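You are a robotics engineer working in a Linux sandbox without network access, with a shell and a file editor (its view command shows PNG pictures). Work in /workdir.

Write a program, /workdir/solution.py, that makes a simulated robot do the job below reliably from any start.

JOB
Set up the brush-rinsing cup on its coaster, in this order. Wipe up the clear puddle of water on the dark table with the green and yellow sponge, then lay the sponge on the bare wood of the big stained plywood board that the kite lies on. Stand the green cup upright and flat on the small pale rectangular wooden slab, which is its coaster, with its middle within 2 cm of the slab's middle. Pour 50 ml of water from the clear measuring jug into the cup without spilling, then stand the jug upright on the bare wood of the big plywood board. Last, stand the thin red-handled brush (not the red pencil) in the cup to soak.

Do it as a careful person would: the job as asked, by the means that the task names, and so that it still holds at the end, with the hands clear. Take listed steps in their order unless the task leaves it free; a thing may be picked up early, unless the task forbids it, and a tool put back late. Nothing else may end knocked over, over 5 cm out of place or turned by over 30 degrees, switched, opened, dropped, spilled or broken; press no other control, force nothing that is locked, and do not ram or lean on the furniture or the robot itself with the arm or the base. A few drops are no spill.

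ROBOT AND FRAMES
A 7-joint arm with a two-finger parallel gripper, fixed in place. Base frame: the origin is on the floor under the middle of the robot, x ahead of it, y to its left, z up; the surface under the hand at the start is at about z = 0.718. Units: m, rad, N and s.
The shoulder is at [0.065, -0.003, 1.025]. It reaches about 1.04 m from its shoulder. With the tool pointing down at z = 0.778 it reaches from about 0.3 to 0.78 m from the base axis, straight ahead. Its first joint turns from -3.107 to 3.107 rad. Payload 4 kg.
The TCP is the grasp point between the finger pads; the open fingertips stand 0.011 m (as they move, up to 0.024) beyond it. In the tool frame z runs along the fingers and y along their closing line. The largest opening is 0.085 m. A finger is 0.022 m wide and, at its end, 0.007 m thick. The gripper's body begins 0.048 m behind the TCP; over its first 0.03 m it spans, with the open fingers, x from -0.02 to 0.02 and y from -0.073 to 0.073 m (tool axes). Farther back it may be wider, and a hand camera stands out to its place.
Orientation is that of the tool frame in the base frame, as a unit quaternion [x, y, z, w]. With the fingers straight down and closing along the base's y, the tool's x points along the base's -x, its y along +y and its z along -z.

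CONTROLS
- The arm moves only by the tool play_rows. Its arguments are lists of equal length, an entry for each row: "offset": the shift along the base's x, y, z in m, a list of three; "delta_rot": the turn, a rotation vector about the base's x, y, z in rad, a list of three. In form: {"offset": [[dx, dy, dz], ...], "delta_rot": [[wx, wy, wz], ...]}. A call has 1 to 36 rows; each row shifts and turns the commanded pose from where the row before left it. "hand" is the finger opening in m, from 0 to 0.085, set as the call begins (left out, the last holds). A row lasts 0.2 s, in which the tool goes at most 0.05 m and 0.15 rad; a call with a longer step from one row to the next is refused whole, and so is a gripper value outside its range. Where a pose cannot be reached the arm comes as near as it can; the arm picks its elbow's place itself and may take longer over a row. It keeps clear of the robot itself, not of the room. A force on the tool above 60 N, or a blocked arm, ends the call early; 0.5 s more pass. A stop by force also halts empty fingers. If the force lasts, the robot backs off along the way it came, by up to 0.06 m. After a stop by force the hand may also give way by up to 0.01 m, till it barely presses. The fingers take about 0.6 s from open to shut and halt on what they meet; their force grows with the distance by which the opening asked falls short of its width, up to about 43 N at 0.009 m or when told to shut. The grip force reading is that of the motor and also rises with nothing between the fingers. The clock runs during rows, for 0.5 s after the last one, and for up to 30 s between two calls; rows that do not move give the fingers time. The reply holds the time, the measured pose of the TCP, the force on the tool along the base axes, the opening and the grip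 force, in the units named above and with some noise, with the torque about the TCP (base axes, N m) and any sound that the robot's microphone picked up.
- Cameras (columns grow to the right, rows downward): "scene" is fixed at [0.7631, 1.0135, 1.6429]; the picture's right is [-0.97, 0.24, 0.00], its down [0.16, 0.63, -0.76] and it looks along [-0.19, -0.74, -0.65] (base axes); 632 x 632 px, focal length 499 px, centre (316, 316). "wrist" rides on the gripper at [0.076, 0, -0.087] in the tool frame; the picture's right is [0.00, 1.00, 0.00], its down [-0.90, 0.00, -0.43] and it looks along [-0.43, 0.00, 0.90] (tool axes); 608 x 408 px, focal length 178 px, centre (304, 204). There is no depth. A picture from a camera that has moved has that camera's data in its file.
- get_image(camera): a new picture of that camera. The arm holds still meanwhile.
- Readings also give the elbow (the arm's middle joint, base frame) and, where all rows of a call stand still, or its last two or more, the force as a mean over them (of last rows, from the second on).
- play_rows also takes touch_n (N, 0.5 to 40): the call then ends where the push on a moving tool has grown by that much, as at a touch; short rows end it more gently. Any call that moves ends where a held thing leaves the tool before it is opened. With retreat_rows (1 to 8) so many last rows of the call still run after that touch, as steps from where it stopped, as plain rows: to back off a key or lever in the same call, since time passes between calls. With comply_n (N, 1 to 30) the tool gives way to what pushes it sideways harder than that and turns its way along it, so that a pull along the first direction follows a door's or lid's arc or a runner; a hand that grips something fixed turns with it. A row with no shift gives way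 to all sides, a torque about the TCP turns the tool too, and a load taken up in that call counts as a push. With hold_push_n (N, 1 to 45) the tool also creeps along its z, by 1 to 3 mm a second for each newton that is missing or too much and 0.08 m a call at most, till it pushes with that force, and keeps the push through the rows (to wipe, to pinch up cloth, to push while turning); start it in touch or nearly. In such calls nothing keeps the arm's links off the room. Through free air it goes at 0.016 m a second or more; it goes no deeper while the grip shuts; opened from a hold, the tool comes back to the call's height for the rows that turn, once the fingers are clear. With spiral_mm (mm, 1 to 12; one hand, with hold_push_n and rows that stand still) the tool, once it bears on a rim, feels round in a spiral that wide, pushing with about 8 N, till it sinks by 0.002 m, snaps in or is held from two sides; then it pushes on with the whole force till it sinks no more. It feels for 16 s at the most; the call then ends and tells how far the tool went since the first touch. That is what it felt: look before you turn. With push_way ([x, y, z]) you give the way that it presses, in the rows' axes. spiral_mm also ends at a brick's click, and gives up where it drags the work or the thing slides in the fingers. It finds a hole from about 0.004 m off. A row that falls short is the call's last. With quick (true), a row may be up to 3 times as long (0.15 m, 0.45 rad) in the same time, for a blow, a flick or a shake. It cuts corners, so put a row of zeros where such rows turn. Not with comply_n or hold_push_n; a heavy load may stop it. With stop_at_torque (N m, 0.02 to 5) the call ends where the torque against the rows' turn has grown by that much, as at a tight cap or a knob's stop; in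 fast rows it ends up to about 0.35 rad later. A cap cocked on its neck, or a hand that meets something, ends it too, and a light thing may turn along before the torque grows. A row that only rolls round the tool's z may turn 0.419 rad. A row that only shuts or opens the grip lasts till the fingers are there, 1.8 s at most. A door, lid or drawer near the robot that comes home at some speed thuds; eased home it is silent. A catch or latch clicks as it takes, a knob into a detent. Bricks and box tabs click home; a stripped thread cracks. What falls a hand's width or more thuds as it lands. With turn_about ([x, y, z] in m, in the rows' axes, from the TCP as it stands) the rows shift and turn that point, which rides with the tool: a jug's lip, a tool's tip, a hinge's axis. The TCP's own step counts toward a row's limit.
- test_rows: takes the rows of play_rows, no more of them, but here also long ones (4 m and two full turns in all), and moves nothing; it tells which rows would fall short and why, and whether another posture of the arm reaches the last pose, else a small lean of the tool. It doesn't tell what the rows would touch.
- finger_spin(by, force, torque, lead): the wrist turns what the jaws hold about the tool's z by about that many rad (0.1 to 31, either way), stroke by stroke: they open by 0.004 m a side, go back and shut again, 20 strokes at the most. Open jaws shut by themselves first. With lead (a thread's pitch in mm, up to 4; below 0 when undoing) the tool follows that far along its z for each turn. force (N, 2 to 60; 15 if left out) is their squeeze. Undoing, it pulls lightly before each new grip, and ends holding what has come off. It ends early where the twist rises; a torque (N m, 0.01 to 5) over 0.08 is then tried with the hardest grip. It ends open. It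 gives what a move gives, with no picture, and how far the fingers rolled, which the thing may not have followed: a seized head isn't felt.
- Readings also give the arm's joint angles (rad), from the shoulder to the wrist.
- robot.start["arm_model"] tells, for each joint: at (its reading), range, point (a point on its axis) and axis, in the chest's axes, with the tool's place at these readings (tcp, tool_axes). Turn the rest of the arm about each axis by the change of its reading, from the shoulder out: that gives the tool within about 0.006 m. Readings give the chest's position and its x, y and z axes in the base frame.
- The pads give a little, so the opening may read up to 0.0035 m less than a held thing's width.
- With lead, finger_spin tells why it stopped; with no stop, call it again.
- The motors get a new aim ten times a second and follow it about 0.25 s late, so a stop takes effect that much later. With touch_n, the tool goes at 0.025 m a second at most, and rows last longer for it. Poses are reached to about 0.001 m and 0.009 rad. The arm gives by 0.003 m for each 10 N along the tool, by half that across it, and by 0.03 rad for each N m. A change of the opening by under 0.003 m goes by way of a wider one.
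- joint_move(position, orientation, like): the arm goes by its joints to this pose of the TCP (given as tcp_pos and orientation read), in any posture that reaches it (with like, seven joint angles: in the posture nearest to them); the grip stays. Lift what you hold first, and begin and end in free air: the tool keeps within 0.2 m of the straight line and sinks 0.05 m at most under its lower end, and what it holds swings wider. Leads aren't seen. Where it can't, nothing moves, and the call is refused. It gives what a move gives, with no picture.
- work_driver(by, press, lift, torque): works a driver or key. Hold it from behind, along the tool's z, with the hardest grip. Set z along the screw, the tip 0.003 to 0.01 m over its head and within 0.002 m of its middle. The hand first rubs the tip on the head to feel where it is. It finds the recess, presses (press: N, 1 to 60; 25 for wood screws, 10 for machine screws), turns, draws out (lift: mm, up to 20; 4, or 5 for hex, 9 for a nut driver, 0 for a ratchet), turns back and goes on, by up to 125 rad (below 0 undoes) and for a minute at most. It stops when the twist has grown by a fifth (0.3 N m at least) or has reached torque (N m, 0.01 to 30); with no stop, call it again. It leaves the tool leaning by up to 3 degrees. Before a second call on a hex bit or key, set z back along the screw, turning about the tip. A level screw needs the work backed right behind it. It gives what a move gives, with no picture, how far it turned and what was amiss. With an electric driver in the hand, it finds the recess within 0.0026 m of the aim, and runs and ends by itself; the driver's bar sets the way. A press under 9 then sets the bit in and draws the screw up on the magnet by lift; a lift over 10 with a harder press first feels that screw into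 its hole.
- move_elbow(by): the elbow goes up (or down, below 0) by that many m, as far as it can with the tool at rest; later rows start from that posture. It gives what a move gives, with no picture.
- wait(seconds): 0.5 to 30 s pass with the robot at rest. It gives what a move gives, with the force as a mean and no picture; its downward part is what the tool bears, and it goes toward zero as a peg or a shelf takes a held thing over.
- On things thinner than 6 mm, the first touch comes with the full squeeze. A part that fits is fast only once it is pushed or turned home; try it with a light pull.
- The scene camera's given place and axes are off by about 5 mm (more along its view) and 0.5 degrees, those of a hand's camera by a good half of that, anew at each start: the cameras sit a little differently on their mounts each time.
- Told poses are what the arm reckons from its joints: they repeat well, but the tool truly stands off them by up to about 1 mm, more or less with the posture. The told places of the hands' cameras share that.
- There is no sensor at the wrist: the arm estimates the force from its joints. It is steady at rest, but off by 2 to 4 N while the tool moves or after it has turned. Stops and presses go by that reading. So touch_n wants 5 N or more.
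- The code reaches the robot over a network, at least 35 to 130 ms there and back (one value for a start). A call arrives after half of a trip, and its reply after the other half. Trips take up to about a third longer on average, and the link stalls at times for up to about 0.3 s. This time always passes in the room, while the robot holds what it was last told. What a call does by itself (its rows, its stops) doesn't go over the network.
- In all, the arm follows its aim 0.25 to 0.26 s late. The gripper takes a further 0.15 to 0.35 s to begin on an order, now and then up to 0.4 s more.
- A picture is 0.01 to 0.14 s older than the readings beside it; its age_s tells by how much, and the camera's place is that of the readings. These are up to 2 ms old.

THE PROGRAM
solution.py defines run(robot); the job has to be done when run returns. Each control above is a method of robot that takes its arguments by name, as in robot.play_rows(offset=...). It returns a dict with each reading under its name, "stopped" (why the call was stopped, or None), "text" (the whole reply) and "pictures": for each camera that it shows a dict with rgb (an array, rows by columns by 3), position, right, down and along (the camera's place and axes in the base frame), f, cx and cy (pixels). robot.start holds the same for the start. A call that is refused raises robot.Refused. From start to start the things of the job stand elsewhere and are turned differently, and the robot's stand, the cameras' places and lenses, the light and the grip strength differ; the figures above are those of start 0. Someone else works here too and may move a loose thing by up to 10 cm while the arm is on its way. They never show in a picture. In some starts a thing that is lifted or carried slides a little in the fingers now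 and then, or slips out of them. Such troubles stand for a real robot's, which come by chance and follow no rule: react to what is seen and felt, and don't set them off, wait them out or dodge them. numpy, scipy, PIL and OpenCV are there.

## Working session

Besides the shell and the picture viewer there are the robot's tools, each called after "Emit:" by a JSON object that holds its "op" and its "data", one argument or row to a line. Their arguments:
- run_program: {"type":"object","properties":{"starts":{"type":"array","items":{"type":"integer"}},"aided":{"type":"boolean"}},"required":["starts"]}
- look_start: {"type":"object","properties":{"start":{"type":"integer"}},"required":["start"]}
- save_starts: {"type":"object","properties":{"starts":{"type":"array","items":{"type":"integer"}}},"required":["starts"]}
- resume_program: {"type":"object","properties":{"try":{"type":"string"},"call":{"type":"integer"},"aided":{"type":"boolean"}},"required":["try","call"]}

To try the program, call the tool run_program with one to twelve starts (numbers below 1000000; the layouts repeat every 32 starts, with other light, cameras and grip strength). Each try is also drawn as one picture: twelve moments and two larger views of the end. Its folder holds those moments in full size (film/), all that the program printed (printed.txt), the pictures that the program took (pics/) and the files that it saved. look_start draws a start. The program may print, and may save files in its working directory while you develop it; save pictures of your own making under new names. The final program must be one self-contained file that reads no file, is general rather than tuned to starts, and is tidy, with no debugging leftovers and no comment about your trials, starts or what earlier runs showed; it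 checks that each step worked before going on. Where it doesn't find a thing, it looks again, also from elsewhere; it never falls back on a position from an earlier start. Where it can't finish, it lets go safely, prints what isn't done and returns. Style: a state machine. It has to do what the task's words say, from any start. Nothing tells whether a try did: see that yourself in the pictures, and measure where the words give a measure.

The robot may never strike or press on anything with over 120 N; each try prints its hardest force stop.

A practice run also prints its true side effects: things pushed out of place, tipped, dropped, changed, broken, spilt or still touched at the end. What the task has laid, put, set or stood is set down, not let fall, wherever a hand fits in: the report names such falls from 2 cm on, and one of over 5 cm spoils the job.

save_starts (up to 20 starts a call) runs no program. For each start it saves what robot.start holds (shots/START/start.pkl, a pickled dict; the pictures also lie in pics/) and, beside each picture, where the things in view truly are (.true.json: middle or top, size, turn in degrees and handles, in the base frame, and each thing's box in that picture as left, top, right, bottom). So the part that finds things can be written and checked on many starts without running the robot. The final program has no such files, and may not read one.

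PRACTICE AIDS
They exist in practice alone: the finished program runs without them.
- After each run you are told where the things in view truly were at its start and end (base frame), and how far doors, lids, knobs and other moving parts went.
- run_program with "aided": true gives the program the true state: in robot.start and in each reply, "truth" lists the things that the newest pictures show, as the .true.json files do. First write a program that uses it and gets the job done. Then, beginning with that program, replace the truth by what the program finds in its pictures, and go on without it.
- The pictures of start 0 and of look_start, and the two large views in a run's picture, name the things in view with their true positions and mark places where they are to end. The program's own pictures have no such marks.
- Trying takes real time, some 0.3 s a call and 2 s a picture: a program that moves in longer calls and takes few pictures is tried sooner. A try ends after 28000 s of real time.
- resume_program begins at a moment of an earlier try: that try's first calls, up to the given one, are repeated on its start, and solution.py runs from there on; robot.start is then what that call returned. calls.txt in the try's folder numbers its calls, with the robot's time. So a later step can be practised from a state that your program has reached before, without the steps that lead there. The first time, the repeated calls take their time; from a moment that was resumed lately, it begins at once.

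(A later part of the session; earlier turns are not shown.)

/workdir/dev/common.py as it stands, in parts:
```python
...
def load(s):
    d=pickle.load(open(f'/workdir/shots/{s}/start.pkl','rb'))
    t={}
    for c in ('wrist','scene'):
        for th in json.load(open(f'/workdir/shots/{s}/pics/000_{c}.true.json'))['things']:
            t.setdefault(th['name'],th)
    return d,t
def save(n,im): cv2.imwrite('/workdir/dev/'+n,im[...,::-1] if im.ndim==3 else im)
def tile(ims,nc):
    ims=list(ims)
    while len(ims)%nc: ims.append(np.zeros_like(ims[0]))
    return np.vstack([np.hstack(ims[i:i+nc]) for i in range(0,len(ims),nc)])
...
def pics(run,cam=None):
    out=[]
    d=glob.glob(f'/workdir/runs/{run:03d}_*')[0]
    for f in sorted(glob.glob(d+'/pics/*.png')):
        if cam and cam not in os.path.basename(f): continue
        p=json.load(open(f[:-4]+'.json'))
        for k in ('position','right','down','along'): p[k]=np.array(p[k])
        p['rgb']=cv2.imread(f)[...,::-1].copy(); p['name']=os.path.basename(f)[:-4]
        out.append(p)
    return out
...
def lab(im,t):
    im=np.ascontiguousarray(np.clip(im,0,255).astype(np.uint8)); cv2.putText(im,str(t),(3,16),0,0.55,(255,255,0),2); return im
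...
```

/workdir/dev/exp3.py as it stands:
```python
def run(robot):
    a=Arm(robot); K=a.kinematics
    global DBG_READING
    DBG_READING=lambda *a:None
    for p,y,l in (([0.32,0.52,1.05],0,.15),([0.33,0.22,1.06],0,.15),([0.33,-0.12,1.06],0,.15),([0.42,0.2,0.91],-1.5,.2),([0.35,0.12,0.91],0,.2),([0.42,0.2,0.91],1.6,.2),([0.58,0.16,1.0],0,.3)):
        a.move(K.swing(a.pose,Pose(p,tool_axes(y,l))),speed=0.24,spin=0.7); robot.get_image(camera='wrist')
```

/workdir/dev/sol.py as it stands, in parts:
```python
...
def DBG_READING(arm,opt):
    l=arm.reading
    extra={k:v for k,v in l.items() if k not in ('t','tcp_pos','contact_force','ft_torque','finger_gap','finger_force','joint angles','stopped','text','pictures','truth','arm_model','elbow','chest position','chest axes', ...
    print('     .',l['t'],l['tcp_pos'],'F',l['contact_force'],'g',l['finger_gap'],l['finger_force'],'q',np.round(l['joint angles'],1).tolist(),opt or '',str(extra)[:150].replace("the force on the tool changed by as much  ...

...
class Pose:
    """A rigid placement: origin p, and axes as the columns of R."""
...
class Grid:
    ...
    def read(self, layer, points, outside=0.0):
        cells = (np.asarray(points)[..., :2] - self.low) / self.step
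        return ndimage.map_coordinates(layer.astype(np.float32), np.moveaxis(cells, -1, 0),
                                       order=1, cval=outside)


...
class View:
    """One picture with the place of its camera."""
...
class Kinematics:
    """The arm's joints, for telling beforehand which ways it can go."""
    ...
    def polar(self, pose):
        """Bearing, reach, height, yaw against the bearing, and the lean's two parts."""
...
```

Emit:
{"op": "run_program", "data": {
  "starts": [0,3,5,7,9,13,15,17,20,23,26,28],
  "aided": true
}}

```text
start 0: the program ran to its end; ended at 26 s after 14 calls; force stops 0; side effects: none; picture: runs/007_start0/film.png
truly, at the start (base frame, m): sponge middle [0.413, -0.025, 0.734]; plywood work board top [0.91, 0.02, 0.72], turned -90.0 degrees; rinse cup middle [0.312, 0.442, 0.761], turned -170.0 degrees; dye sample board middle [0.35, 0.25, 0.722], turned -90.0 degrees; measuring jug middle [0.563, 0.39, 0.79], turned 20.0 degrees; glue brush middle [0.377, 0.115, 0.721], turned -158.0 degrees
truly, at the end (base frame, m): sponge middle [0.413, -0.025, 0.734]; plywood work board top [0.91, 0.02, 0.72], turned -90.0 degrees; rinse cup middle [0.312, 0.442, 0.761], turned -170.0 degrees; dye sample board middle [0.35, 0.25, 0.722], turned -90.0 degrees; measuring jug middle [0.563, 0.39, 0.79], turned 20.0 degrees; glue brush middle [0.377, 0.115, 0.721], turned -158.0 degrees; paper scrap middle [0.713, 0.133, 0.721], its own corners [[0.7, 0.138, 0.72], [0.715, 0.12, 0.72], [0.724, 0.126, 0.72], [0.712, 0.147, 0.72]], 100% lying open; paper offcut middle [0.552, -0.02, 0.719], its own corners [[0.532, -0.007, 0.723], [0.535, -0.044, 0.719], [0.567, -0.055, 0.718], [0.568, 0.005, 0.718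]], 100% lying open; glue jar middle [0.818, 0.196, 0.766], turned -58.0 degrees; paper offcut middle [0.522, -0.053, 0.719], its own corners [[0.5, -0.023, 0.718], [0.469, -0.045, 0.718], [0.558, -0.086, 0.718], [0.555, -0.053, 0.718]], 100% lying open; paper offcut middle [0.49, -0.087, 0.72], its own corners [[0.468, -0.048, 0.718], [0.478, -0.1, 0.722], [0.507, -0.13, 0.718], [0.499, -0.026, 0.718]], 100% lying open; paper offcut middle [0.547, -0.114, 0.72], its own corners [[0.542, -0.089, 0.718], [0.533, -0.13, 0.718], [0.558, -0.123, 0.72], [0.559, -0.103, 0.718]], 100% lying open; paper offcut middle [0.523, -0.135, 0.72], its own corners [[0.502, -0.127, 0.719], [0.507, -0.137, 0.719], [0.545, -0.149, 0.718], [0.531, -0.128, 0.718]], 100% lying open; glue jar cap middle [0.903, 0.177, 0.727], turned -90.0 degrees; paper offcut middle [0.485, -0.158, 0.72], its own corners [[0.449, -0.144, 0.718], [0.46, -0.17, 0.718], [0.494, -0.173, 0.721], [0.518, -0.145, 0.718]], 100% lying open; stirring stick middle [0.957, 0.277, 0.798], turned 150.0 degrees

start 3: the program ran to its end; ended at 26 s after 14 calls; force stops 0; side effects: none; picture: runs/007_start3/film.png
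truly, at the start (base frame, m): sponge middle [0.35, -0.009, 0.734]; plywood work board top [0.91, -0.03, 0.72], turned -90.0 degrees; rinse cup middle [0.32, 0.4, 0.761], turned -90.0 degrees; dye sample board middle [0.368, 0.205, 0.722], turned -179.0 degrees; measuring jug middle [0.448, 0.407, 0.79], turned -90.0 degrees; glue brush middle [0.35, -0.116, 0.721], turned -178.0 degrees
truly, at the end (base frame, m): sponge middle [0.35, -0.009, 0.734]; plywood work board top [0.91, -0.03, 0.72], turned -90.0 degrees; rinse cup middle [0.32, 0.4, 0.761], turned -90.0 degrees; dye sample board middle [0.368, 0.205, 0.722], turned -179.0 degrees; measuring jug middle [0.448, 0.407, 0.79], turned -90.0 degrees; glue brush middle [0.35, -0.116, 0.721], turned -178.0 degrees; paper scrap middle [0.713, 0.083, 0.721], its own corners [[0.7, 0.087, 0.72], [0.715, 0.07, 0.72], [0.724, 0.076, 0.72], [0.712, 0.097, 0.72]], 100% lying open; glue jar middle [0.818, 0.146, 0.766], turned -58.0 degrees; paper offcut middle [0.552, -0.07, 0.719], its own corners [[0.532, -0.057, 0.723], [0.535, -0.094, 0.719], [0.567, -0.105, 0.718], [0.568, -0.046, 0.718]], 100% lying open; paper offcut middle [0.522, -0.103, 0.719], its own corners [[0.5, -0.073, 0.718], [0.469, -0.096, 0.718], [0.558, -0.136, 0.718], [0.555, -0.103, 0.718]], 100% lying open; paper offcut middle [0.49, -0.137, 0.72], its own corners [[0.468, -0.098, 0.718], [0.478, -0.15, 0.722], [0.507, -0.18, 0.718], [0.499, -0.076, 0.718]], 100% lying open; glue jar cap middle [0.903, 0.127, 0.727], turned -90.0 degrees; paper offcut middle [0.547, -0.164, 0.72], its own corners [[0.542, -0.139, 0.718], [0.533, -0.18, 0.718], [0.558, -0.173, 0.72], [0.559, -0.153, 0.718]], 100% lying open; stirring stick middle [0.958,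 0.254, 0.81], turned 147.0 degrees; stirring stick middle [0.957, 0.227, 0.798], turned 150.0 degrees; paper offcut middle [0.523, -0.185, 0.72], its own corners [[0.502, -0.177, 0.719], [0.507, -0.187, 0.719], [0.545, -0.2, 0.718], [0.531, -0.178, 0.718]], 100% lying open

start 5: the program ran to its end; ended at 27 s after 14 calls; force stops 0; side effects: none; picture: runs/007_start5/film.png
truly, at the start (base frame, m): sponge middle [0.342, 0.035, 0.734]; plywood work board top [0.91, 0.07, 0.72], turned -90.0 degrees; rinse cup middle [0.326, 0.498, 0.761], turned -82.0 degrees; dye sample board middle [0.348, 0.291, 0.722], turned 27.0 degrees; measuring jug middle [0.561, 0.381, 0.792], turned 59.0 degrees; glue brush middle [0.527, 0.174, 0.721], turned 47.0 degrees; paper offcut middle [0.49, -0.037, 0.72], its own corners [[0.468, 0.002, 0.718], [0.478, -0.05, 0.722], [0.507, -0.08, 0.718], [0.499, 0.024, 0.718]], 100% lying open; paper offcut middle [0.522, -0.003, 0.719], its own corners [[0.5, 0.027, 0.718], [0.469, 0.004, 0.718], [0.558, -0.036, 0.718], [0.555, -0.003, 0.718]], 100% lying open
truly, at the end (base frame, m): sponge middle [0.342, 0.035, 0.734]; plywood work board top [0.91, 0.07, 0.72], turned -90.0 degrees; rinse cup middle [0.326, 0.498, 0.761], turned -82.0 degrees; dye sample board middle [0.348, 0.291, 0.722], turned 27.0 degrees; measuring jug middle [0.561, 0.381, 0.792], turned 59.0 degrees; glue brush middle [0.527, 0.174, 0.721], turned 47.0 degrees; paper scrap middle [0.713, 0.183, 0.721], its own corners [[0.7, 0.187, 0.72], [0.715, 0.17, 0.72], [0.724, 0.176, 0.72], [0.712, 0.197, 0.72]], 100% lying open; paper offcut middle [0.552, 0.03, 0.719], its own corners [[0.532, 0.043, 0.723], [0.535, 0.006, 0.719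], [0.567, -0.005, 0.718], [0.568, 0.054, 0.718]], 100% lying open; paper offcut middle [0.522, -0.003, 0.719], its own corners [[0.5, 0.027, 0.718], [0.469, 0.004, 0.718], [0.558, -0.036, 0.718], [0.555, -0.003, 0.718]], 100% lying open; glue jar middle [0.818, 0.246, 0.766], turned -58.0 degrees; paper offcut middle [0.49, -0.037, 0.72], its own corners [[0.468, 0.002, 0.718], [0.478, -0.05, 0.722], [0.507, -0.08, 0.718], [0.499, 0.024, 0.718]], 100% lying open; paper offcut middle [0.547, -0.064, 0.72], its own corners [[0.542, -0.039, 0.718], [0.533, -0.08, 0.718], [0.558, -0.073, 0.72], [0.559, -0.053, 0.718]], 100% lying open; paper offcut middle [0.523, -0.085, 0.72], its own corners [[0.502, -0.077, 0.719], [0.507, -0.087, 0.719], [0.545, -0.1, 0.718], [0.531, -0.078, 0.718]], 100% lying open; paper offcut middle [0.485, -0.108, 0.72], its own corners [[0.449, -0.094, 0.718], [0.46, -0.12, 0.718], [0.494, -0.123, 0.721], [0.518, -0.095, 0.718]], 100% lying open; glue jar cap middle [0.903, 0.227, 0.727], turned -90.0 degrees; line spool middle [0.505, -0.178, 0.738], turned -70.0 degrees

start 7: the program ran to its end; ended at 26 s after 14 calls; force stops 0; side effects: none; picture: runs/007_start7/film.png
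truly, at the start (base frame, m): sponge middle [0.322, -0.103, 0.734]; plywood work board top [0.91, 0.07, 0.72], turned -90.0 degrees; rinse cup middle [0.32, 0.5, 0.761], turned -90.0 degrees; dye sample board middle [0.345, 0.288, 0.722], turned -135.0 degrees; measuring jug middle [0.483, 0.599, 0.79], turned 9.0 degrees; glue brush middle [0.353, 0.025, 0.721], turned -1.0 degrees; line spool middle [0.505, -0.178, 0.738], turned -70.0 degrees; small open bag middle [0.505, -0.178, 0.734]; paper offcut middle [0.485, -0.108, 0.72], its own corners [[0.449, -0.094, 0.718], [0.46, -0.12, 0.718], [0.494, -0.123, 0.721], [0.518, -0.095, 0.718]], 100% lying open; paper offcut middle [0.523, -0.085, 0.72], its own corners [[0.502, -0.077, 0.719], [0.507, -0.087, 0.719], [0.545, -0.099, 0.718], [0.531, -0.078, 0.718]], 100% lying open; paper offcut middle [0.49, -0.037, 0.72], its own corners [[0.468, 0.002, 0.718], [0.478, -0.05, 0.722], [0.507, -0.08, 0.718], [0.499, 0.024, 0.718]], 100% lying open; paper offcut middle [0.547, -0.064, 0.72], its own corners [[0.542, -0.039, 0.718], [0.533, -0.08, 0.718], [0.558, -0.073, 0.72], [0.559, -0.053, 0.718]], 100% lying open; paper offcut middle [0.522, -0.003, 0.719], its own corners [[0.5, 0.027, 0.718], [0.469, 0.005, 0.718], [0.558, -0.036, 0.718], [0.555, -0.003, 0.718]], 100% lying open; paper offcut middle [0.552, 0.03, 0.719], its own corners [[0.532, 0.043, 0.723], [0.535, 0.006, 0.719], [0.567, -0.005, 0.718], [0.568, 0.055, 0.718]], 100% lying open; paper strip middle [0.683, -0.25, 0.72], its own corners [[0.598, -0.232, 0.72], [0.601, -0.257, 0.72], [0.77, -0.261, 0.72], [0.763, -0.24, 0.72]], 100% lying open
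truly, at the end (base frame, m): sponge middle [0.322, -0.103, 0.734]; plywood work board top [0.91, 0.07, 0.72], turned -90.0 degrees; rinse cup middle [0.32, 0.5, 0.761], turned -90.0 degrees; dye sample board middle [0.345, 0.288, 0.722], turned -135.0 degrees; measuring jug middle [0.483, 0.599, 0.79], turned 9.0 degrees; glue brush middle [0.353, 0.025, 0.721], turned -1.0 degrees; paper scrap middle [0.713, 0.183, 0.721], its own corners [[0.7, 0.188, 0.72], [0.715, 0.17, 0.72], [0.724, 0.176, 0.72], [0.712, 0.197, 0.72]], 100% lying open; paper offcut middle [0.552, 0.03, 0.719], its own corners [[0.532, 0.043, 0.723], [0.535, 0.006, 0.719], [0.567, -0.005, 0.718], [0.568, 0.055, 0.718]], 100% lying open; paper offcut middle [0.522, -0.003, 0.719], its own corners [[0.5, 0.027, 0.718], [0.469, 0.005, 0.718], [0.558, -0.036, 0.718], [0.555, -0.003, 0.718]], 100% lying open; glue jar middle [0.818, 0.246, 0.766], turned -58.0 degrees; paper offcut middle [0.49, -0.037, 0.72], its own corners [[0.468, 0.002, 0.718], [0.478, -0.05, 0.722], [0.507, -0.08, 0.718], [0.499, 0.024, 0.718]], 100% lying open; paper offcut middle [0.547, -0.064, 0.72], its own corners [[0.542, -0.039, 0.718], [0.533, -0.08, 0.718], [0.558, -0.073, 0.72], [0.559, -0.053, 0.718]], 100% lying open; paper offcut middle [0.523, -0.085, 0.72], its own corners [[0.502, -0.077, 0.719], [0.507, -0.087, 0.719], [0.545, -0.099, 0.718], [0.531, -0.078, 0.718]], 100% lying open; paper offcut middle [0.485, -0.108, 0.72], its own corners [[0.449, -0.094, 0.718], [0.46, -0.12, 0.718], [0.494, -0.123, 0.721], [0.518, -0.095, 0.718]], 100% lying open; glue jar cap middle [0.903, 0.227, 0.727], turned -90.0 degrees; line spool middle [0.505, -0.178, 0.738], turned -70.0 degrees

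start 9: the program ran to its end; ended at 26 s after 14 calls; force stops 0; side effects: none; picture: runs/007_start9/film.png
truly, at the start (base frame, m): sponge middle [0.313, -0.025, 0.734]; plywood work board top [0.91, 0.07, 0.72], turned -90.0 degrees; rinse cup middle [0.327, 0.489, 0.761], turned -129.0 degrees; dye sample board middle [0.35, 0.3, 0.722], turned -90.0 degrees; measuring jug middle [0.29, 0.64, 0.79], turned 164.0 degrees; glue brush middle [0.288, 0.172, 0.721], turned 152.0 degrees; paper offcut middle [0.552, 0.03, 0.719], its own corners [[0.532, 0.043, 0.723], [0.535, 0.006, 0.719], [0.567, -0.005, 0.718], [0.568, 0.054, 0.718]], 100% lying open; paper scrap middle [0.713, 0.183, 0.721], its own corners [[0.7, 0.187, 0.72], [0.715, 0.17, 0.72], [0.724, 0.176, 0.72], [0.712, 0.197, 0.72]], 100% lying open
truly, at the end (base frame, m): sponge middle [0.313, -0.025, 0.734]; plywood work board top [0.91, 0.07, 0.72], turned -90.0 degrees; rinse cup middle [0.327, 0.489, 0.761], turned -129.0 degrees; dye sample board middle [0.35, 0.3, 0.722], turned -90.0 degrees; measuring jug middle [0.29, 0.64, 0.79], turned 164.0 degrees; glue brush middle [0.288, 0.172, 0.721], turned 152.0 degrees; paper scrap middle [0.713, 0.183, 0.721], its own corners [[0.7, 0.187, 0.72], [0.715, 0.17, 0.72], [0.724, 0.176, 0.72], [0.712, 0.197, 0.72]], 100% lying open; paper offcut middle [0.552, 0.03, 0.719], its own corners [[0.532, 0.043, 0.723], [0.535, 0.006, 0.719], [0.567, -0.005, 0.718], [0.568, 0.054, 0.718]], 100% lying open; paper offcut middle [0.522, -0.003, 0.719], its own corners [[0.5, 0.027, 0.718], [0.469, 0.004, 0.718], [0.558, -0.036, 0.718], [0.555, -0.003, 0.718]], 100% lying open; glue jar middle [0.818, 0.246, 0.766], turned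 -58.0 degrees; paper offcut middle [0.49, -0.037, 0.72], its own corners [[0.468, 0.002, 0.718], [0.478, -0.05, 0.722], [0.507, -0.08, 0.718], [0.499, 0.024, 0.718]], 100% lying open; paper offcut middle [0.547, -0.064, 0.72], its own corners [[0.542, -0.039, 0.718], [0.533, -0.08, 0.718], [0.558, -0.073, 0.72], [0.559, -0.053, 0.718]], 100% lying open; paper offcut middle [0.523, -0.085, 0.72], its own corners [[0.502, -0.077, 0.719], [0.507, -0.087, 0.719], [0.545, -0.1, 0.718], [0.531, -0.078, 0.718]], 100% lying open; paper offcut middle [0.485, -0.108, 0.72], its own corners [[0.449, -0.094, 0.718], [0.46, -0.12, 0.718], [0.494, -0.123, 0.721], [0.518, -0.095, 0.718]], 100% lying open; glue jar cap middle [0.903, 0.227, 0.727], turned -90.0 degrees; line spool middle [0.505, -0.178, 0.738], turned -70.0 degrees

start 13: the program ran to its end; ended at 26 s after 14 calls; force stops 0; side effects: none; picture: runs/007_start13/film.png
truly, at the start (base frame, m): sponge middle [0.388, -0.023, 0.734]; plywood work board top [0.91, 0.02, 0.72], turned -90.0 degrees; rinse cup middle [0.32, 0.45, 0.761], turned -90.0 degrees; dye sample board middle [0.334, 0.261, 0.722], turned -96.0 degrees; measuring jug middle [0.54, 0.532, 0.79], turned 116.0 degrees; glue brush middle [0.523, 0.226, 0.722], turned -20.0 degrees
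truly, at the end (base frame, m): sponge middle [0.388, -0.023, 0.734]; plywood work board top [0.91, 0.02, 0.72], turned -90.0 degrees; rinse cup middle [0.32, 0.45, 0.761], turned -90.0 degrees; dye sample board middle [0.334, 0.261, 0.722], turned -96.0 degrees; measuring jug middle [0.54, 0.532, 0.79], turned 116.0 degrees; glue brush middle [0.523, 0.226, 0.722], turned -20.0 degrees; paper scrap middle [0.713, 0.133, 0.721], its own corners [[0.7, 0.137, 0.72], [0.715, 0.12, 0.72], [0.724, 0.126, 0.72], [0.712, 0.147, 0.72]], 100% lying open; paper offcut middle [0.552, -0.02, 0.719], its own corners [[0.532, -0.007, 0.723], [0.535, -0.044, 0.719], [0.567, -0.055, 0.718], [0.568, 0.004, 0.718]], 100% lying open; glue jar middle [0.818, 0.196, 0.766], turned -58.0 degrees; paper offcut middle [0.522, -0.053, 0.719], its own corners [[0.5, -0.023, 0.718], [0.469, -0.046, 0.718], [0.558, -0.086, 0.718], [0.555, -0.053, 0.718]], 100% lying open; paper offcut middle [0.49, -0.087, 0.72], its own corners [[0.468, -0.048, 0.718], [0.478, -0.1, 0.722], [0.507, -0.13, 0.718], [0.499, -0.026, 0.718]], 100% lying open; paper offcut middle [0.547, -0.114, 0.72], its own corners [[0.542, -0.089, 0.718], [0.533, -0.13, 0.718], [0.558, -0.123, 0.72], [0.559, -0.103, 0.718]], 100% lying open; paper offcut middle [0.523, -0.135, 0.72], its own corners [[0.502, -0.127, 0.719], [0.507, -0.137, 0.719], [0.545, -0.15, 0.718], [0.531, -0.128, 0.718]], 100% lying open; glue jar cap middle [0.903, 0.177, 0.727], turned -90.0 degrees; paper offcut middle [0.485, -0.158, 0.72], its own corners [[0.449, -0.144, 0.718], [0.46, -0.17, 0.718], [0.494, -0.173, 0.721], [0.518, -0.145, 0.718]], 100% lying open; stirring stick middle [0.957, 0.277, 0.798], turned 150.0 degrees

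start 15: the program ran to its end; ended at 26 s after 14 calls; force stops 0; side effects: none; picture: runs/007_start15/film.png
truly, at the start (base frame, m): sponge middle [0.242, -0.192, 0.734]; plywood work board top [0.91, -0.08, 0.72], turned -90.0 degrees; rinse cup middle [0.327, 0.332, 0.761], turned -155.0 degrees; dye sample board middle [0.35, 0.15, 0.722], turned -90.0 degrees; measuring jug middle [0.366, 0.528, 0.79], turned 166.0 degrees; glue brush middle [0.55, 0.062, 0.721], turned 80.0 degrees
truly, at the end (base frame, m): sponge middle [0.242, -0.192, 0.734]; plywood work board top [0.91, -0.08, 0.72], turned -90.0 degrees; rinse cup middle [0.327, 0.332, 0.761], turned -155.0 degrees; dye sample board middle [0.35, 0.15, 0.722], turned -90.0 degrees; measuring jug middle [0.366, 0.528, 0.79], turned 166.0 degrees; glue brush middle [0.55, 0.062, 0.721], turned 80.0 degrees; paper scrap middle [0.713, 0.033, 0.721], its own corners [[0.7, 0.038, 0.72], [0.715, 0.02, 0.72], [0.724, 0.026, 0.72], [0.712, 0.047, 0.72]], 100% lying open; glue jar middle [0.818, 0.096, 0.766], turned -58.0 degrees; paper offcut middle [0.552, -0.12, 0.719], its own corners [[0.532, -0.107, 0.723], [0.535, -0.144, 0.719], [0.567, -0.155, 0.718], [0.568, -0.095, 0.718]], 100% lying open; stirring stick middle [0.958, 0.204, 0.81], turned 147.0 degrees; paper offcut middle [0.522, -0.153, 0.719], its own corners [[0.5, -0.123, 0.718], [0.469, -0.145, 0.718], [0.558, -0.186, 0.718], [0.555, -0.153, 0.718]], 100% lying open; stirring stick middle [0.957, 0.177, 0.798], turned 150.0 degrees; glue jar cap middle [0.903, 0.077, 0.727], turned -90.0 degrees

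start 17: the program ran to its end; ended at 26 s after 14 calls; force stops 0; side effects: none; picture: runs/007_start17/film.png
truly, at the start (base frame, m): sponge middle [0.322, -0.203, 0.734]; plywood work board top [0.91, -0.03, 0.72], turned -90.0 degrees; rinse cup middle [0.339, 0.404, 0.761], turned 130.0 degrees; dye sample board middle [0.35, 0.2, 0.722], turned -90.0 degrees; measuring jug middle [0.559, 0.284, 0.79], turned 39.0 degrees; glue brush middle [0.41, 0.014, 0.721], turned 82.0 degrees; line spool middle [0.505, -0.278, 0.738], turned -70.0 degrees; paper offcut middle [0.485, -0.208, 0.72], its own corners [[0.449, -0.194, 0.718], [0.46, -0.22, 0.718], [0.494, -0.223, 0.721], [0.518, -0.195, 0.718]], 100% lying open; small open bag middle [0.505, -0.278, 0.734]; paper offcut middle [0.49, -0.137, 0.72], its own corners [[0.468, -0.098, 0.718], [0.478, -0.15, 0.722], [0.507, -0.18, 0.718], [0.499, -0.076, 0.718]], 100% lying open; paper offcut middle [0.523, -0.185, 0.72], its own corners [[0.502, -0.177, 0.719], [0.507, -0.187, 0.719], [0.545, -0.2, 0.718], [0.531, -0.178, 0.718]], 100% lying open; paper offcut middle [0.547, -0.164, 0.72], its own corners [[0.542, -0.139, 0.718], [0.533, -0.18, 0.718], [0.558, -0.173, 0.72], [0.559, -0.153, 0.718]], 100% lying open; paper offcut middle [0.522, -0.103, 0.719], its own corners [[0.5, -0.073, 0.718], [0.469, -0.096, 0.718], [0.558, -0.136, 0.718], [0.555, -0.103, 0.718]], 100% lying open; paper offcut middle [0.552, -0.07, 0.719], its own corners [[0.532, -0.057, 0.723], [0.535, -0.094, 0.719], [0.567, -0.105, 0.718], [0.568, -0.046, 0.718]], 100% lying open
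truly, at the end (base frame, m): sponge middle [0.322, -0.203, 0.734]; plywood work board top [0.91, -0.03, 0.72], turned -90.0 degrees; rinse cup middle [0.339, 0.404, 0.761], turned 130.0 degrees; dye sample board middle [0.35, 0.2, 0.722], turned -90.0 degrees; measuring jug middle [0.559, 0.284, 0.79], turned 39.0 degrees; glue brush middle [0.41, 0.014, 0.721], turned 82.0 degrees; paper scrap middle [0.713, 0.083, 0.721], its own corners [[0.7, 0.087, 0.72], [0.715, 0.07, 0.72], [0.724, 0.076, 0.72], [0.712, 0.097, 0.72]], 100% lying open; glue jar middle [0.818, 0.146, 0.766], turned -58.0 degrees; paper offcut middle [0.552, -0.07, 0.719], its own corners [[0.532, -0.057, 0.723], [0.535, -0.094, 0.719], [0.567, -0.105, 0.718], [0.568, -0.046, 0.718]], 100% lying open; paper offcut middle [0.522, -0.103, 0.719], its own corners [[0.5, -0.073, 0.718], [0.469, -0.096, 0.718], [0.558, -0.136, 0.718], [0.555, -0.103, 0.718]], 100% lying open; paper offcut middle [0.49, -0.137, 0.72], its own corners [[0.468, -0.098, 0.718], [0.478, -0.15, 0.722], [0.507, -0.18, 0.718], [0.499, -0.076, 0.718]], 100% lying open; glue jar cap middle [0.903, 0.127, 0.727], turned -90.0 degrees; paper offcut middle [0.547, -0.164, 0.72], its own corners [[0.542, -0.139, 0.718], [0.533, -0.18, 0.718], [0.558, -0.173, 0.72], [0.559, -0.153, 0.718]], 100% lying open; paper offcut middle [0.523, -0.185, 0.72], its own corners [[0.502, -0.177, 0.719], [0.507, -0.187, 0.719], [0.545, -0.2, 0.718], [0.531, -0.178, 0.718]], 100% lying open

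start 20: the program crashed; ended at 4 s after 1 calls; force stops 0; side effects: none; picture: runs/007_start20/film.png
truly, at the start (base frame, m): sponge middle [0.378, 0.076, 0.734]; plywood work board top [0.91, -0.03, 0.72], turned -90.0 degrees; rinse cup middle [0.32, 0.4, 0.761], turned -90.0 degrees; dye sample board middle [0.35, 0.2, 0.722], turned -90.0 degrees; measuring jug middle [0.386, 0.568, 0.79], turned 81.0 degrees; glue brush middle [0.553, 0.228, 0.721], turned -106.0 degrees; paper offcut middle [0.552, -0.07, 0.719], its own corners [[0.532, -0.057, 0.723], [0.535, -0.094, 0.719], [0.567, -0.105, 0.718], [0.568, -0.046, 0.718]], 100% lying open; paper offcut middle [0.522, -0.103, 0.719], its own corners [[0.5, -0.073, 0.718], [0.469, -0.096, 0.718], [0.558, -0.136, 0.718], [0.555, -0.103, 0.718]], 100% lying open; paper offcut middle [0.49, -0.137, 0.72], its own corners [[0.468, -0.098, 0.718], [0.478, -0.15, 0.722], [0.507, -0.18, 0.718], [0.499, -0.076, 0.718]], 100% lying open; paper offcut middle [0.547, -0.164, 0.72], its own corners [[0.542, -0.139, 0.718], [0.533, -0.18, 0.718], [0.558, -0.173, 0.72], [0.559, -0.153, 0.718]], 100% lying open; paper offcut middle [0.523, -0.185, 0.72], its own corners [[0.502, -0.177, 0.719], [0.507, -0.187, 0.719], [0.545, -0.2, 0.718], [0.531, -0.178, 0.718]], 100% lying open; paper offcut middle [0.485, -0.208, 0.72], its own corners [[0.449, -0.194, 0.718], [0.46, -0.22, 0.718], [0.494, -0.223, 0.721], [0.518, -0.195, 0.718]], 100% lying open; paper scrap middle [0.713, 0.083, 0.721], its own corners [[0.7, 0.087, 0.72], [0.715, 0.07, 0.72], [0.724, 0.076, 0.72], [0.712, 0.097, 0.72]], 100% lying open; line spool middle [0.505, -0.278, 0.738], turned -70.0 degrees
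truly, at the end (base frame, m): sponge middle [0.378, 0.076, 0.734]; plywood work board top [0.91, -0.03, 0.72], turned -90.0 degrees; rinse cup middle [0.32, 0.4, 0.761], turned -90.0 degrees; dye sample board middle [0.35, 0.2, 0.722], turned -90.0 degrees; measuring jug middle [0.386, 0.568, 0.79], turned 81.0 degrees; glue brush middle [0.553, 0.228, 0.721], turned -106.0 degrees
Traceback (most recent call last):
  File "solution.py", line 534, in run
    a.move(K.swing(a.pose,Pose(p,tool_axes(y,l))),speed=0.24,spin=0.7); robot.get_image(camera='wrist')
    ~~~~~~^^^^^^^^^^^^^^^^^^^^^^^^^^^^^^^^^^^^^^^^^^^^^^^^^^^^^^^^^^^^
  File "solution.py", line 510, in move
    raise Trouble("the arm fell short of its aim")
<run_path>.Trouble: the arm fell short of its aim

start 23: the program ran to its end; ended at 26 s after 14 calls; force stops 0; side effects: none; picture: runs/007_start23/film.png
truly, at the start (base frame, m): sponge middle [0.247, -0.137, 0.734]; plywood work board top [0.91, -0.13, 0.72], turned -90.0 degrees; rinse cup middle [0.328, 0.292, 0.761], turned -87.0 degrees; dye sample board middle [0.35, 0.1, 0.722], turned -90.0 degrees; measuring jug middle [0.52, 0.415, 0.79], turned 176.0 degrees; glue brush middle [0.528, 0.045, 0.721], turned -105.0 degrees
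truly, at the end (base frame, m): sponge middle [0.247, -0.137, 0.734]; plywood work board top [0.91, -0.13, 0.72], turned -90.0 degrees; rinse cup middle [0.328, 0.292, 0.761], turned -87.0 degrees; dye sample board middle [0.35, 0.1, 0.722], turned -90.0 degrees; measuring jug middle [0.52, 0.415, 0.79], turned 176.0 degrees; glue brush middle [0.528, 0.045, 0.721], turned -105.0 degrees; paper scrap middle [0.713, -0.017, 0.721], its own corners [[0.7, -0.013, 0.72], [0.715, -0.03, 0.72], [0.724, -0.024, 0.72], [0.712, -0.003, 0.72]], 100% lying open; glue jar middle [0.818, 0.046, 0.766], turned -58.0 degrees; stirring stick middle [0.958, 0.154, 0.81], turned 147.0 degrees; stirring stick middle [0.957, 0.127, 0.798], turned 150.0 degrees; paper offcut middle [0.552, -0.17, 0.719], its own corners [[0.532, -0.157, 0.723], [0.535, -0.194, 0.719], [0.567, -0.205, 0.718], [0.568, -0.146, 0.718]], 100% lying open; glue jar cap middle [0.903, 0.027, 0.727], turned -90.0 degrees

start 26: the program ran to its end; ended at 25 s after 14 calls; force stops 0; side effects: none; picture: runs/007_start26/film.png
truly, at the start (base frame, m): sponge middle [0.301, 0.024, 0.734]; plywood work board top [0.91, 0.07, 0.72], turned -90.0 degrees; rinse cup middle [0.306, 0.487, 0.761], turned 152.0 degrees; dye sample board middle [0.34, 0.298, 0.722], turned -158.0 degrees; measuring jug middle [0.471, 0.519, 0.79], turned -170.0 degrees; glue brush middle [0.525, 0.273, 0.721], turned 95.0 degrees
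truly, at the end (base frame, m): sponge middle [0.301, 0.024, 0.734]; plywood work board top [0.91, 0.07, 0.72], turned -90.0 degrees; rinse cup middle [0.306, 0.487, 0.761], turned 152.0 degrees; dye sample board middle [0.34, 0.298, 0.722], turned -158.0 degrees; measuring jug middle [0.471, 0.519, 0.79], turned -170.0 degrees; glue brush middle [0.525, 0.273, 0.721], turned 95.0 degrees; paper scrap middle [0.713, 0.183, 0.721], its own corners [[0.7, 0.187, 0.72], [0.715, 0.17, 0.72], [0.724, 0.176, 0.72], [0.712, 0.197, 0.72]], 100% lying open; paper offcut middle [0.552, 0.03, 0.719], its own corners [[0.532, 0.043, 0.723], [0.535, 0.006, 0.719], [0.567, -0.005, 0.718], [0.568, 0.054, 0.718]], 100% lying open; paper offcut middle [0.522, -0.003, 0.719], its own corners [[0.5, 0.027, 0.718], [0.469, 0.004, 0.718], [0.558, -0.036, 0.718], [0.555, -0.003, 0.718]], 100% lying open; glue jar middle [0.818, 0.246, 0.766], turned -58.0 degrees; paper offcut middle [0.49, -0.037, 0.72], its own corners [[0.468, 0.002, 0.718], [0.478, -0.05, 0.722], [0.507, -0.08, 0.718], [0.499, 0.024, 0.718]], 100% lying open; paper offcut middle [0.547, -0.064, 0.72], its own corners [[0.542, -0.039, 0.718], [0.533, -0.08, 0.718], [0.558, -0.073, 0.72], [0.559, -0.053, 0.718]], 100% lying open; paper offcut middle [0.523, -0.085, 0.72], its own corners [[0.502, -0.077, 0.719], [0.507, -0.087, 0.719], [0.545, -0.1, 0.718], [0.531, -0.078, 0.718]], 100% lying open; paper offcut middle [0.485, -0.108, 0.72], its own corners [[0.449, -0.094, 0.718], [0.46, -0.12, 0.718], [0.494, -0.123, 0.721], [0.518, -0.095, 0.718]], 100% lying open; glue jar cap middle [0.903, 0.227, 0.727], turned -90.0 degrees; line spool middle [0.505, -0.178, 0.738], turned -70.0 degrees

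start 28: the program ran to its end; ended at 26 s after 14 calls; force stops 0; side effects: none; picture: runs/007_start28/film.png
truly, at the start (base frame, m): sponge middle [0.288, 0.02, 0.734]; plywood work board top [0.91, 0.02, 0.72], turned -90.0 degrees; rinse cup middle [0.337, 0.458, 0.761], turned -142.0 degrees; dye sample board middle [0.35, 0.25, 0.722], turned -90.0 degrees; measuring jug middle [0.527, 0.301, 0.79], turned 90.0 degrees; glue brush middle [0.447, 0.061, 0.721], turned -50.0 degrees; paper scrap middle [0.713, 0.133, 0.721], its own corners [[0.7, 0.138, 0.72], [0.715, 0.12, 0.72], [0.724, 0.126, 0.72], [0.712, 0.147, 0.72]], 100% lying open; paper offcut middle [0.552, -0.02, 0.719], its own corners [[0.532, -0.007, 0.723], [0.535, -0.044, 0.719], [0.567, -0.055, 0.718], [0.568, 0.005, 0.718]], 100% lying open; paper offcut middle [0.522, -0.053, 0.719], its own corners [[0.5, -0.023, 0.718], [0.469, -0.045, 0.718], [0.558, -0.086, 0.718], [0.555, -0.053, 0.718]], 100% lying open
truly, at the end (base frame, m): sponge middle [0.288, 0.02, 0.734]; plywood work board top [0.91, 0.02, 0.72], turned -90.0 degrees; rinse cup middle [0.337, 0.458, 0.761], turned -142.0 degrees; dye sample board middle [0.35, 0.25, 0.722], turned -90.0 degrees; measuring jug middle [0.527, 0.301, 0.79], turned 90.0 degrees; glue brush middle [0.447, 0.061, 0.721], turned -50.0 degrees; paper scrap middle [0.713, 0.133, 0.721], its own corners [[0.7, 0.138, 0.72], [0.715, 0.12, 0.72], [0.724, 0.126, 0.72], [0.712, 0.147, 0.72]], 100% lying open; paper offcut middle [0.552, -0.02, 0.719], its own corners [[0.532, -0.007, 0.723], [0.535, -0.044, 0.719], [0.567, -0.055, 0.718], [0.568, 0.005, 0.718]], 100% lying open; glue jar middle [0.818, 0.196, 0.766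], turned -58.0 degrees; paper offcut middle [0.522, -0.053, 0.719], its own corners [[0.5, -0.023, 0.718], [0.469, -0.045, 0.718], [0.558, -0.086, 0.718], [0.555, -0.053, 0.718]], 100% lying open; paper offcut middle [0.49, -0.087, 0.72], its own corners [[0.468, -0.048, 0.718], [0.478, -0.1, 0.722], [0.507, -0.13, 0.718], [0.499, -0.026, 0.718]], 100% lying open; paper offcut middle [0.547, -0.114, 0.72], its own corners [[0.542, -0.089, 0.718], [0.533, -0.13, 0.718], [0.558, -0.123, 0.72], [0.559, -0.103, 0.718]], 100% lying open; paper offcut middle [0.523, -0.135, 0.72], its own corners [[0.502, -0.127, 0.719], [0.507, -0.137, 0.719], [0.545, -0.149, 0.718], [0.531, -0.128, 0.718]], 100% lying open; glue jar cap middle [0.903, 0.177, 0.727], turned -90.0 degrees; paper offcut middle [0.485, -0.158, 0.72], its own corners [[0.449, -0.144, 0.718], [0.46, -0.17, 0.718], [0.494, -0.173, 0.721], [0.518, -0.145, 0.718]], 100% lying open; stirring stick middle [0.957, 0.277, 0.798], turned 150.0 degrees
```

```bash
cd /workdir/dev && python3 - <<'E'
import re
s=open('common.py').read()
s=s.replace("glob.glob(f'/workdir/runs/{run:03d}_*')[0]","rundir(run)")
s+='''
def rundir(run):
    return f'/workdir/runs/{run[0]:03d}_start{run[1]}' if isinstance(run,tuple) else glob.glob(f'/workdir/runs/{run:03d}_*')[0]
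S7=[0,3,5,7,9,13,15,17,23,26,28]
'''
open('common.py','w').write(s)
from common import *
from sol import *
d,_=load(20); K=Kinematics(d); print(d['joint angles'], K.polar(Pose(d['tcp_pos'],Rotation.from_quat(d['orientation']).as_matrix())))
ims=[]
for st in (0,5,23):
    P=pics((7,st),'wrist')
    for i in (1,2,4,7):
        v=View(P[i],gap=0.085); ims.append(lab(cv2.resize(v.rgb*(0.6+0.4*v.open[...,None]),None,fx=.75,fy=.75,interpolation=cv2.INTER_AREA),f'{st} {i}'))
save('a.png',tile(ims,4))
E
```

```text
[2.225, -0.696, 1.442, 1.531, 0.696, 1.684, 2.414] [0.01904198 0.39977248 1.0816     3.12255067 0.         0.        ]
```

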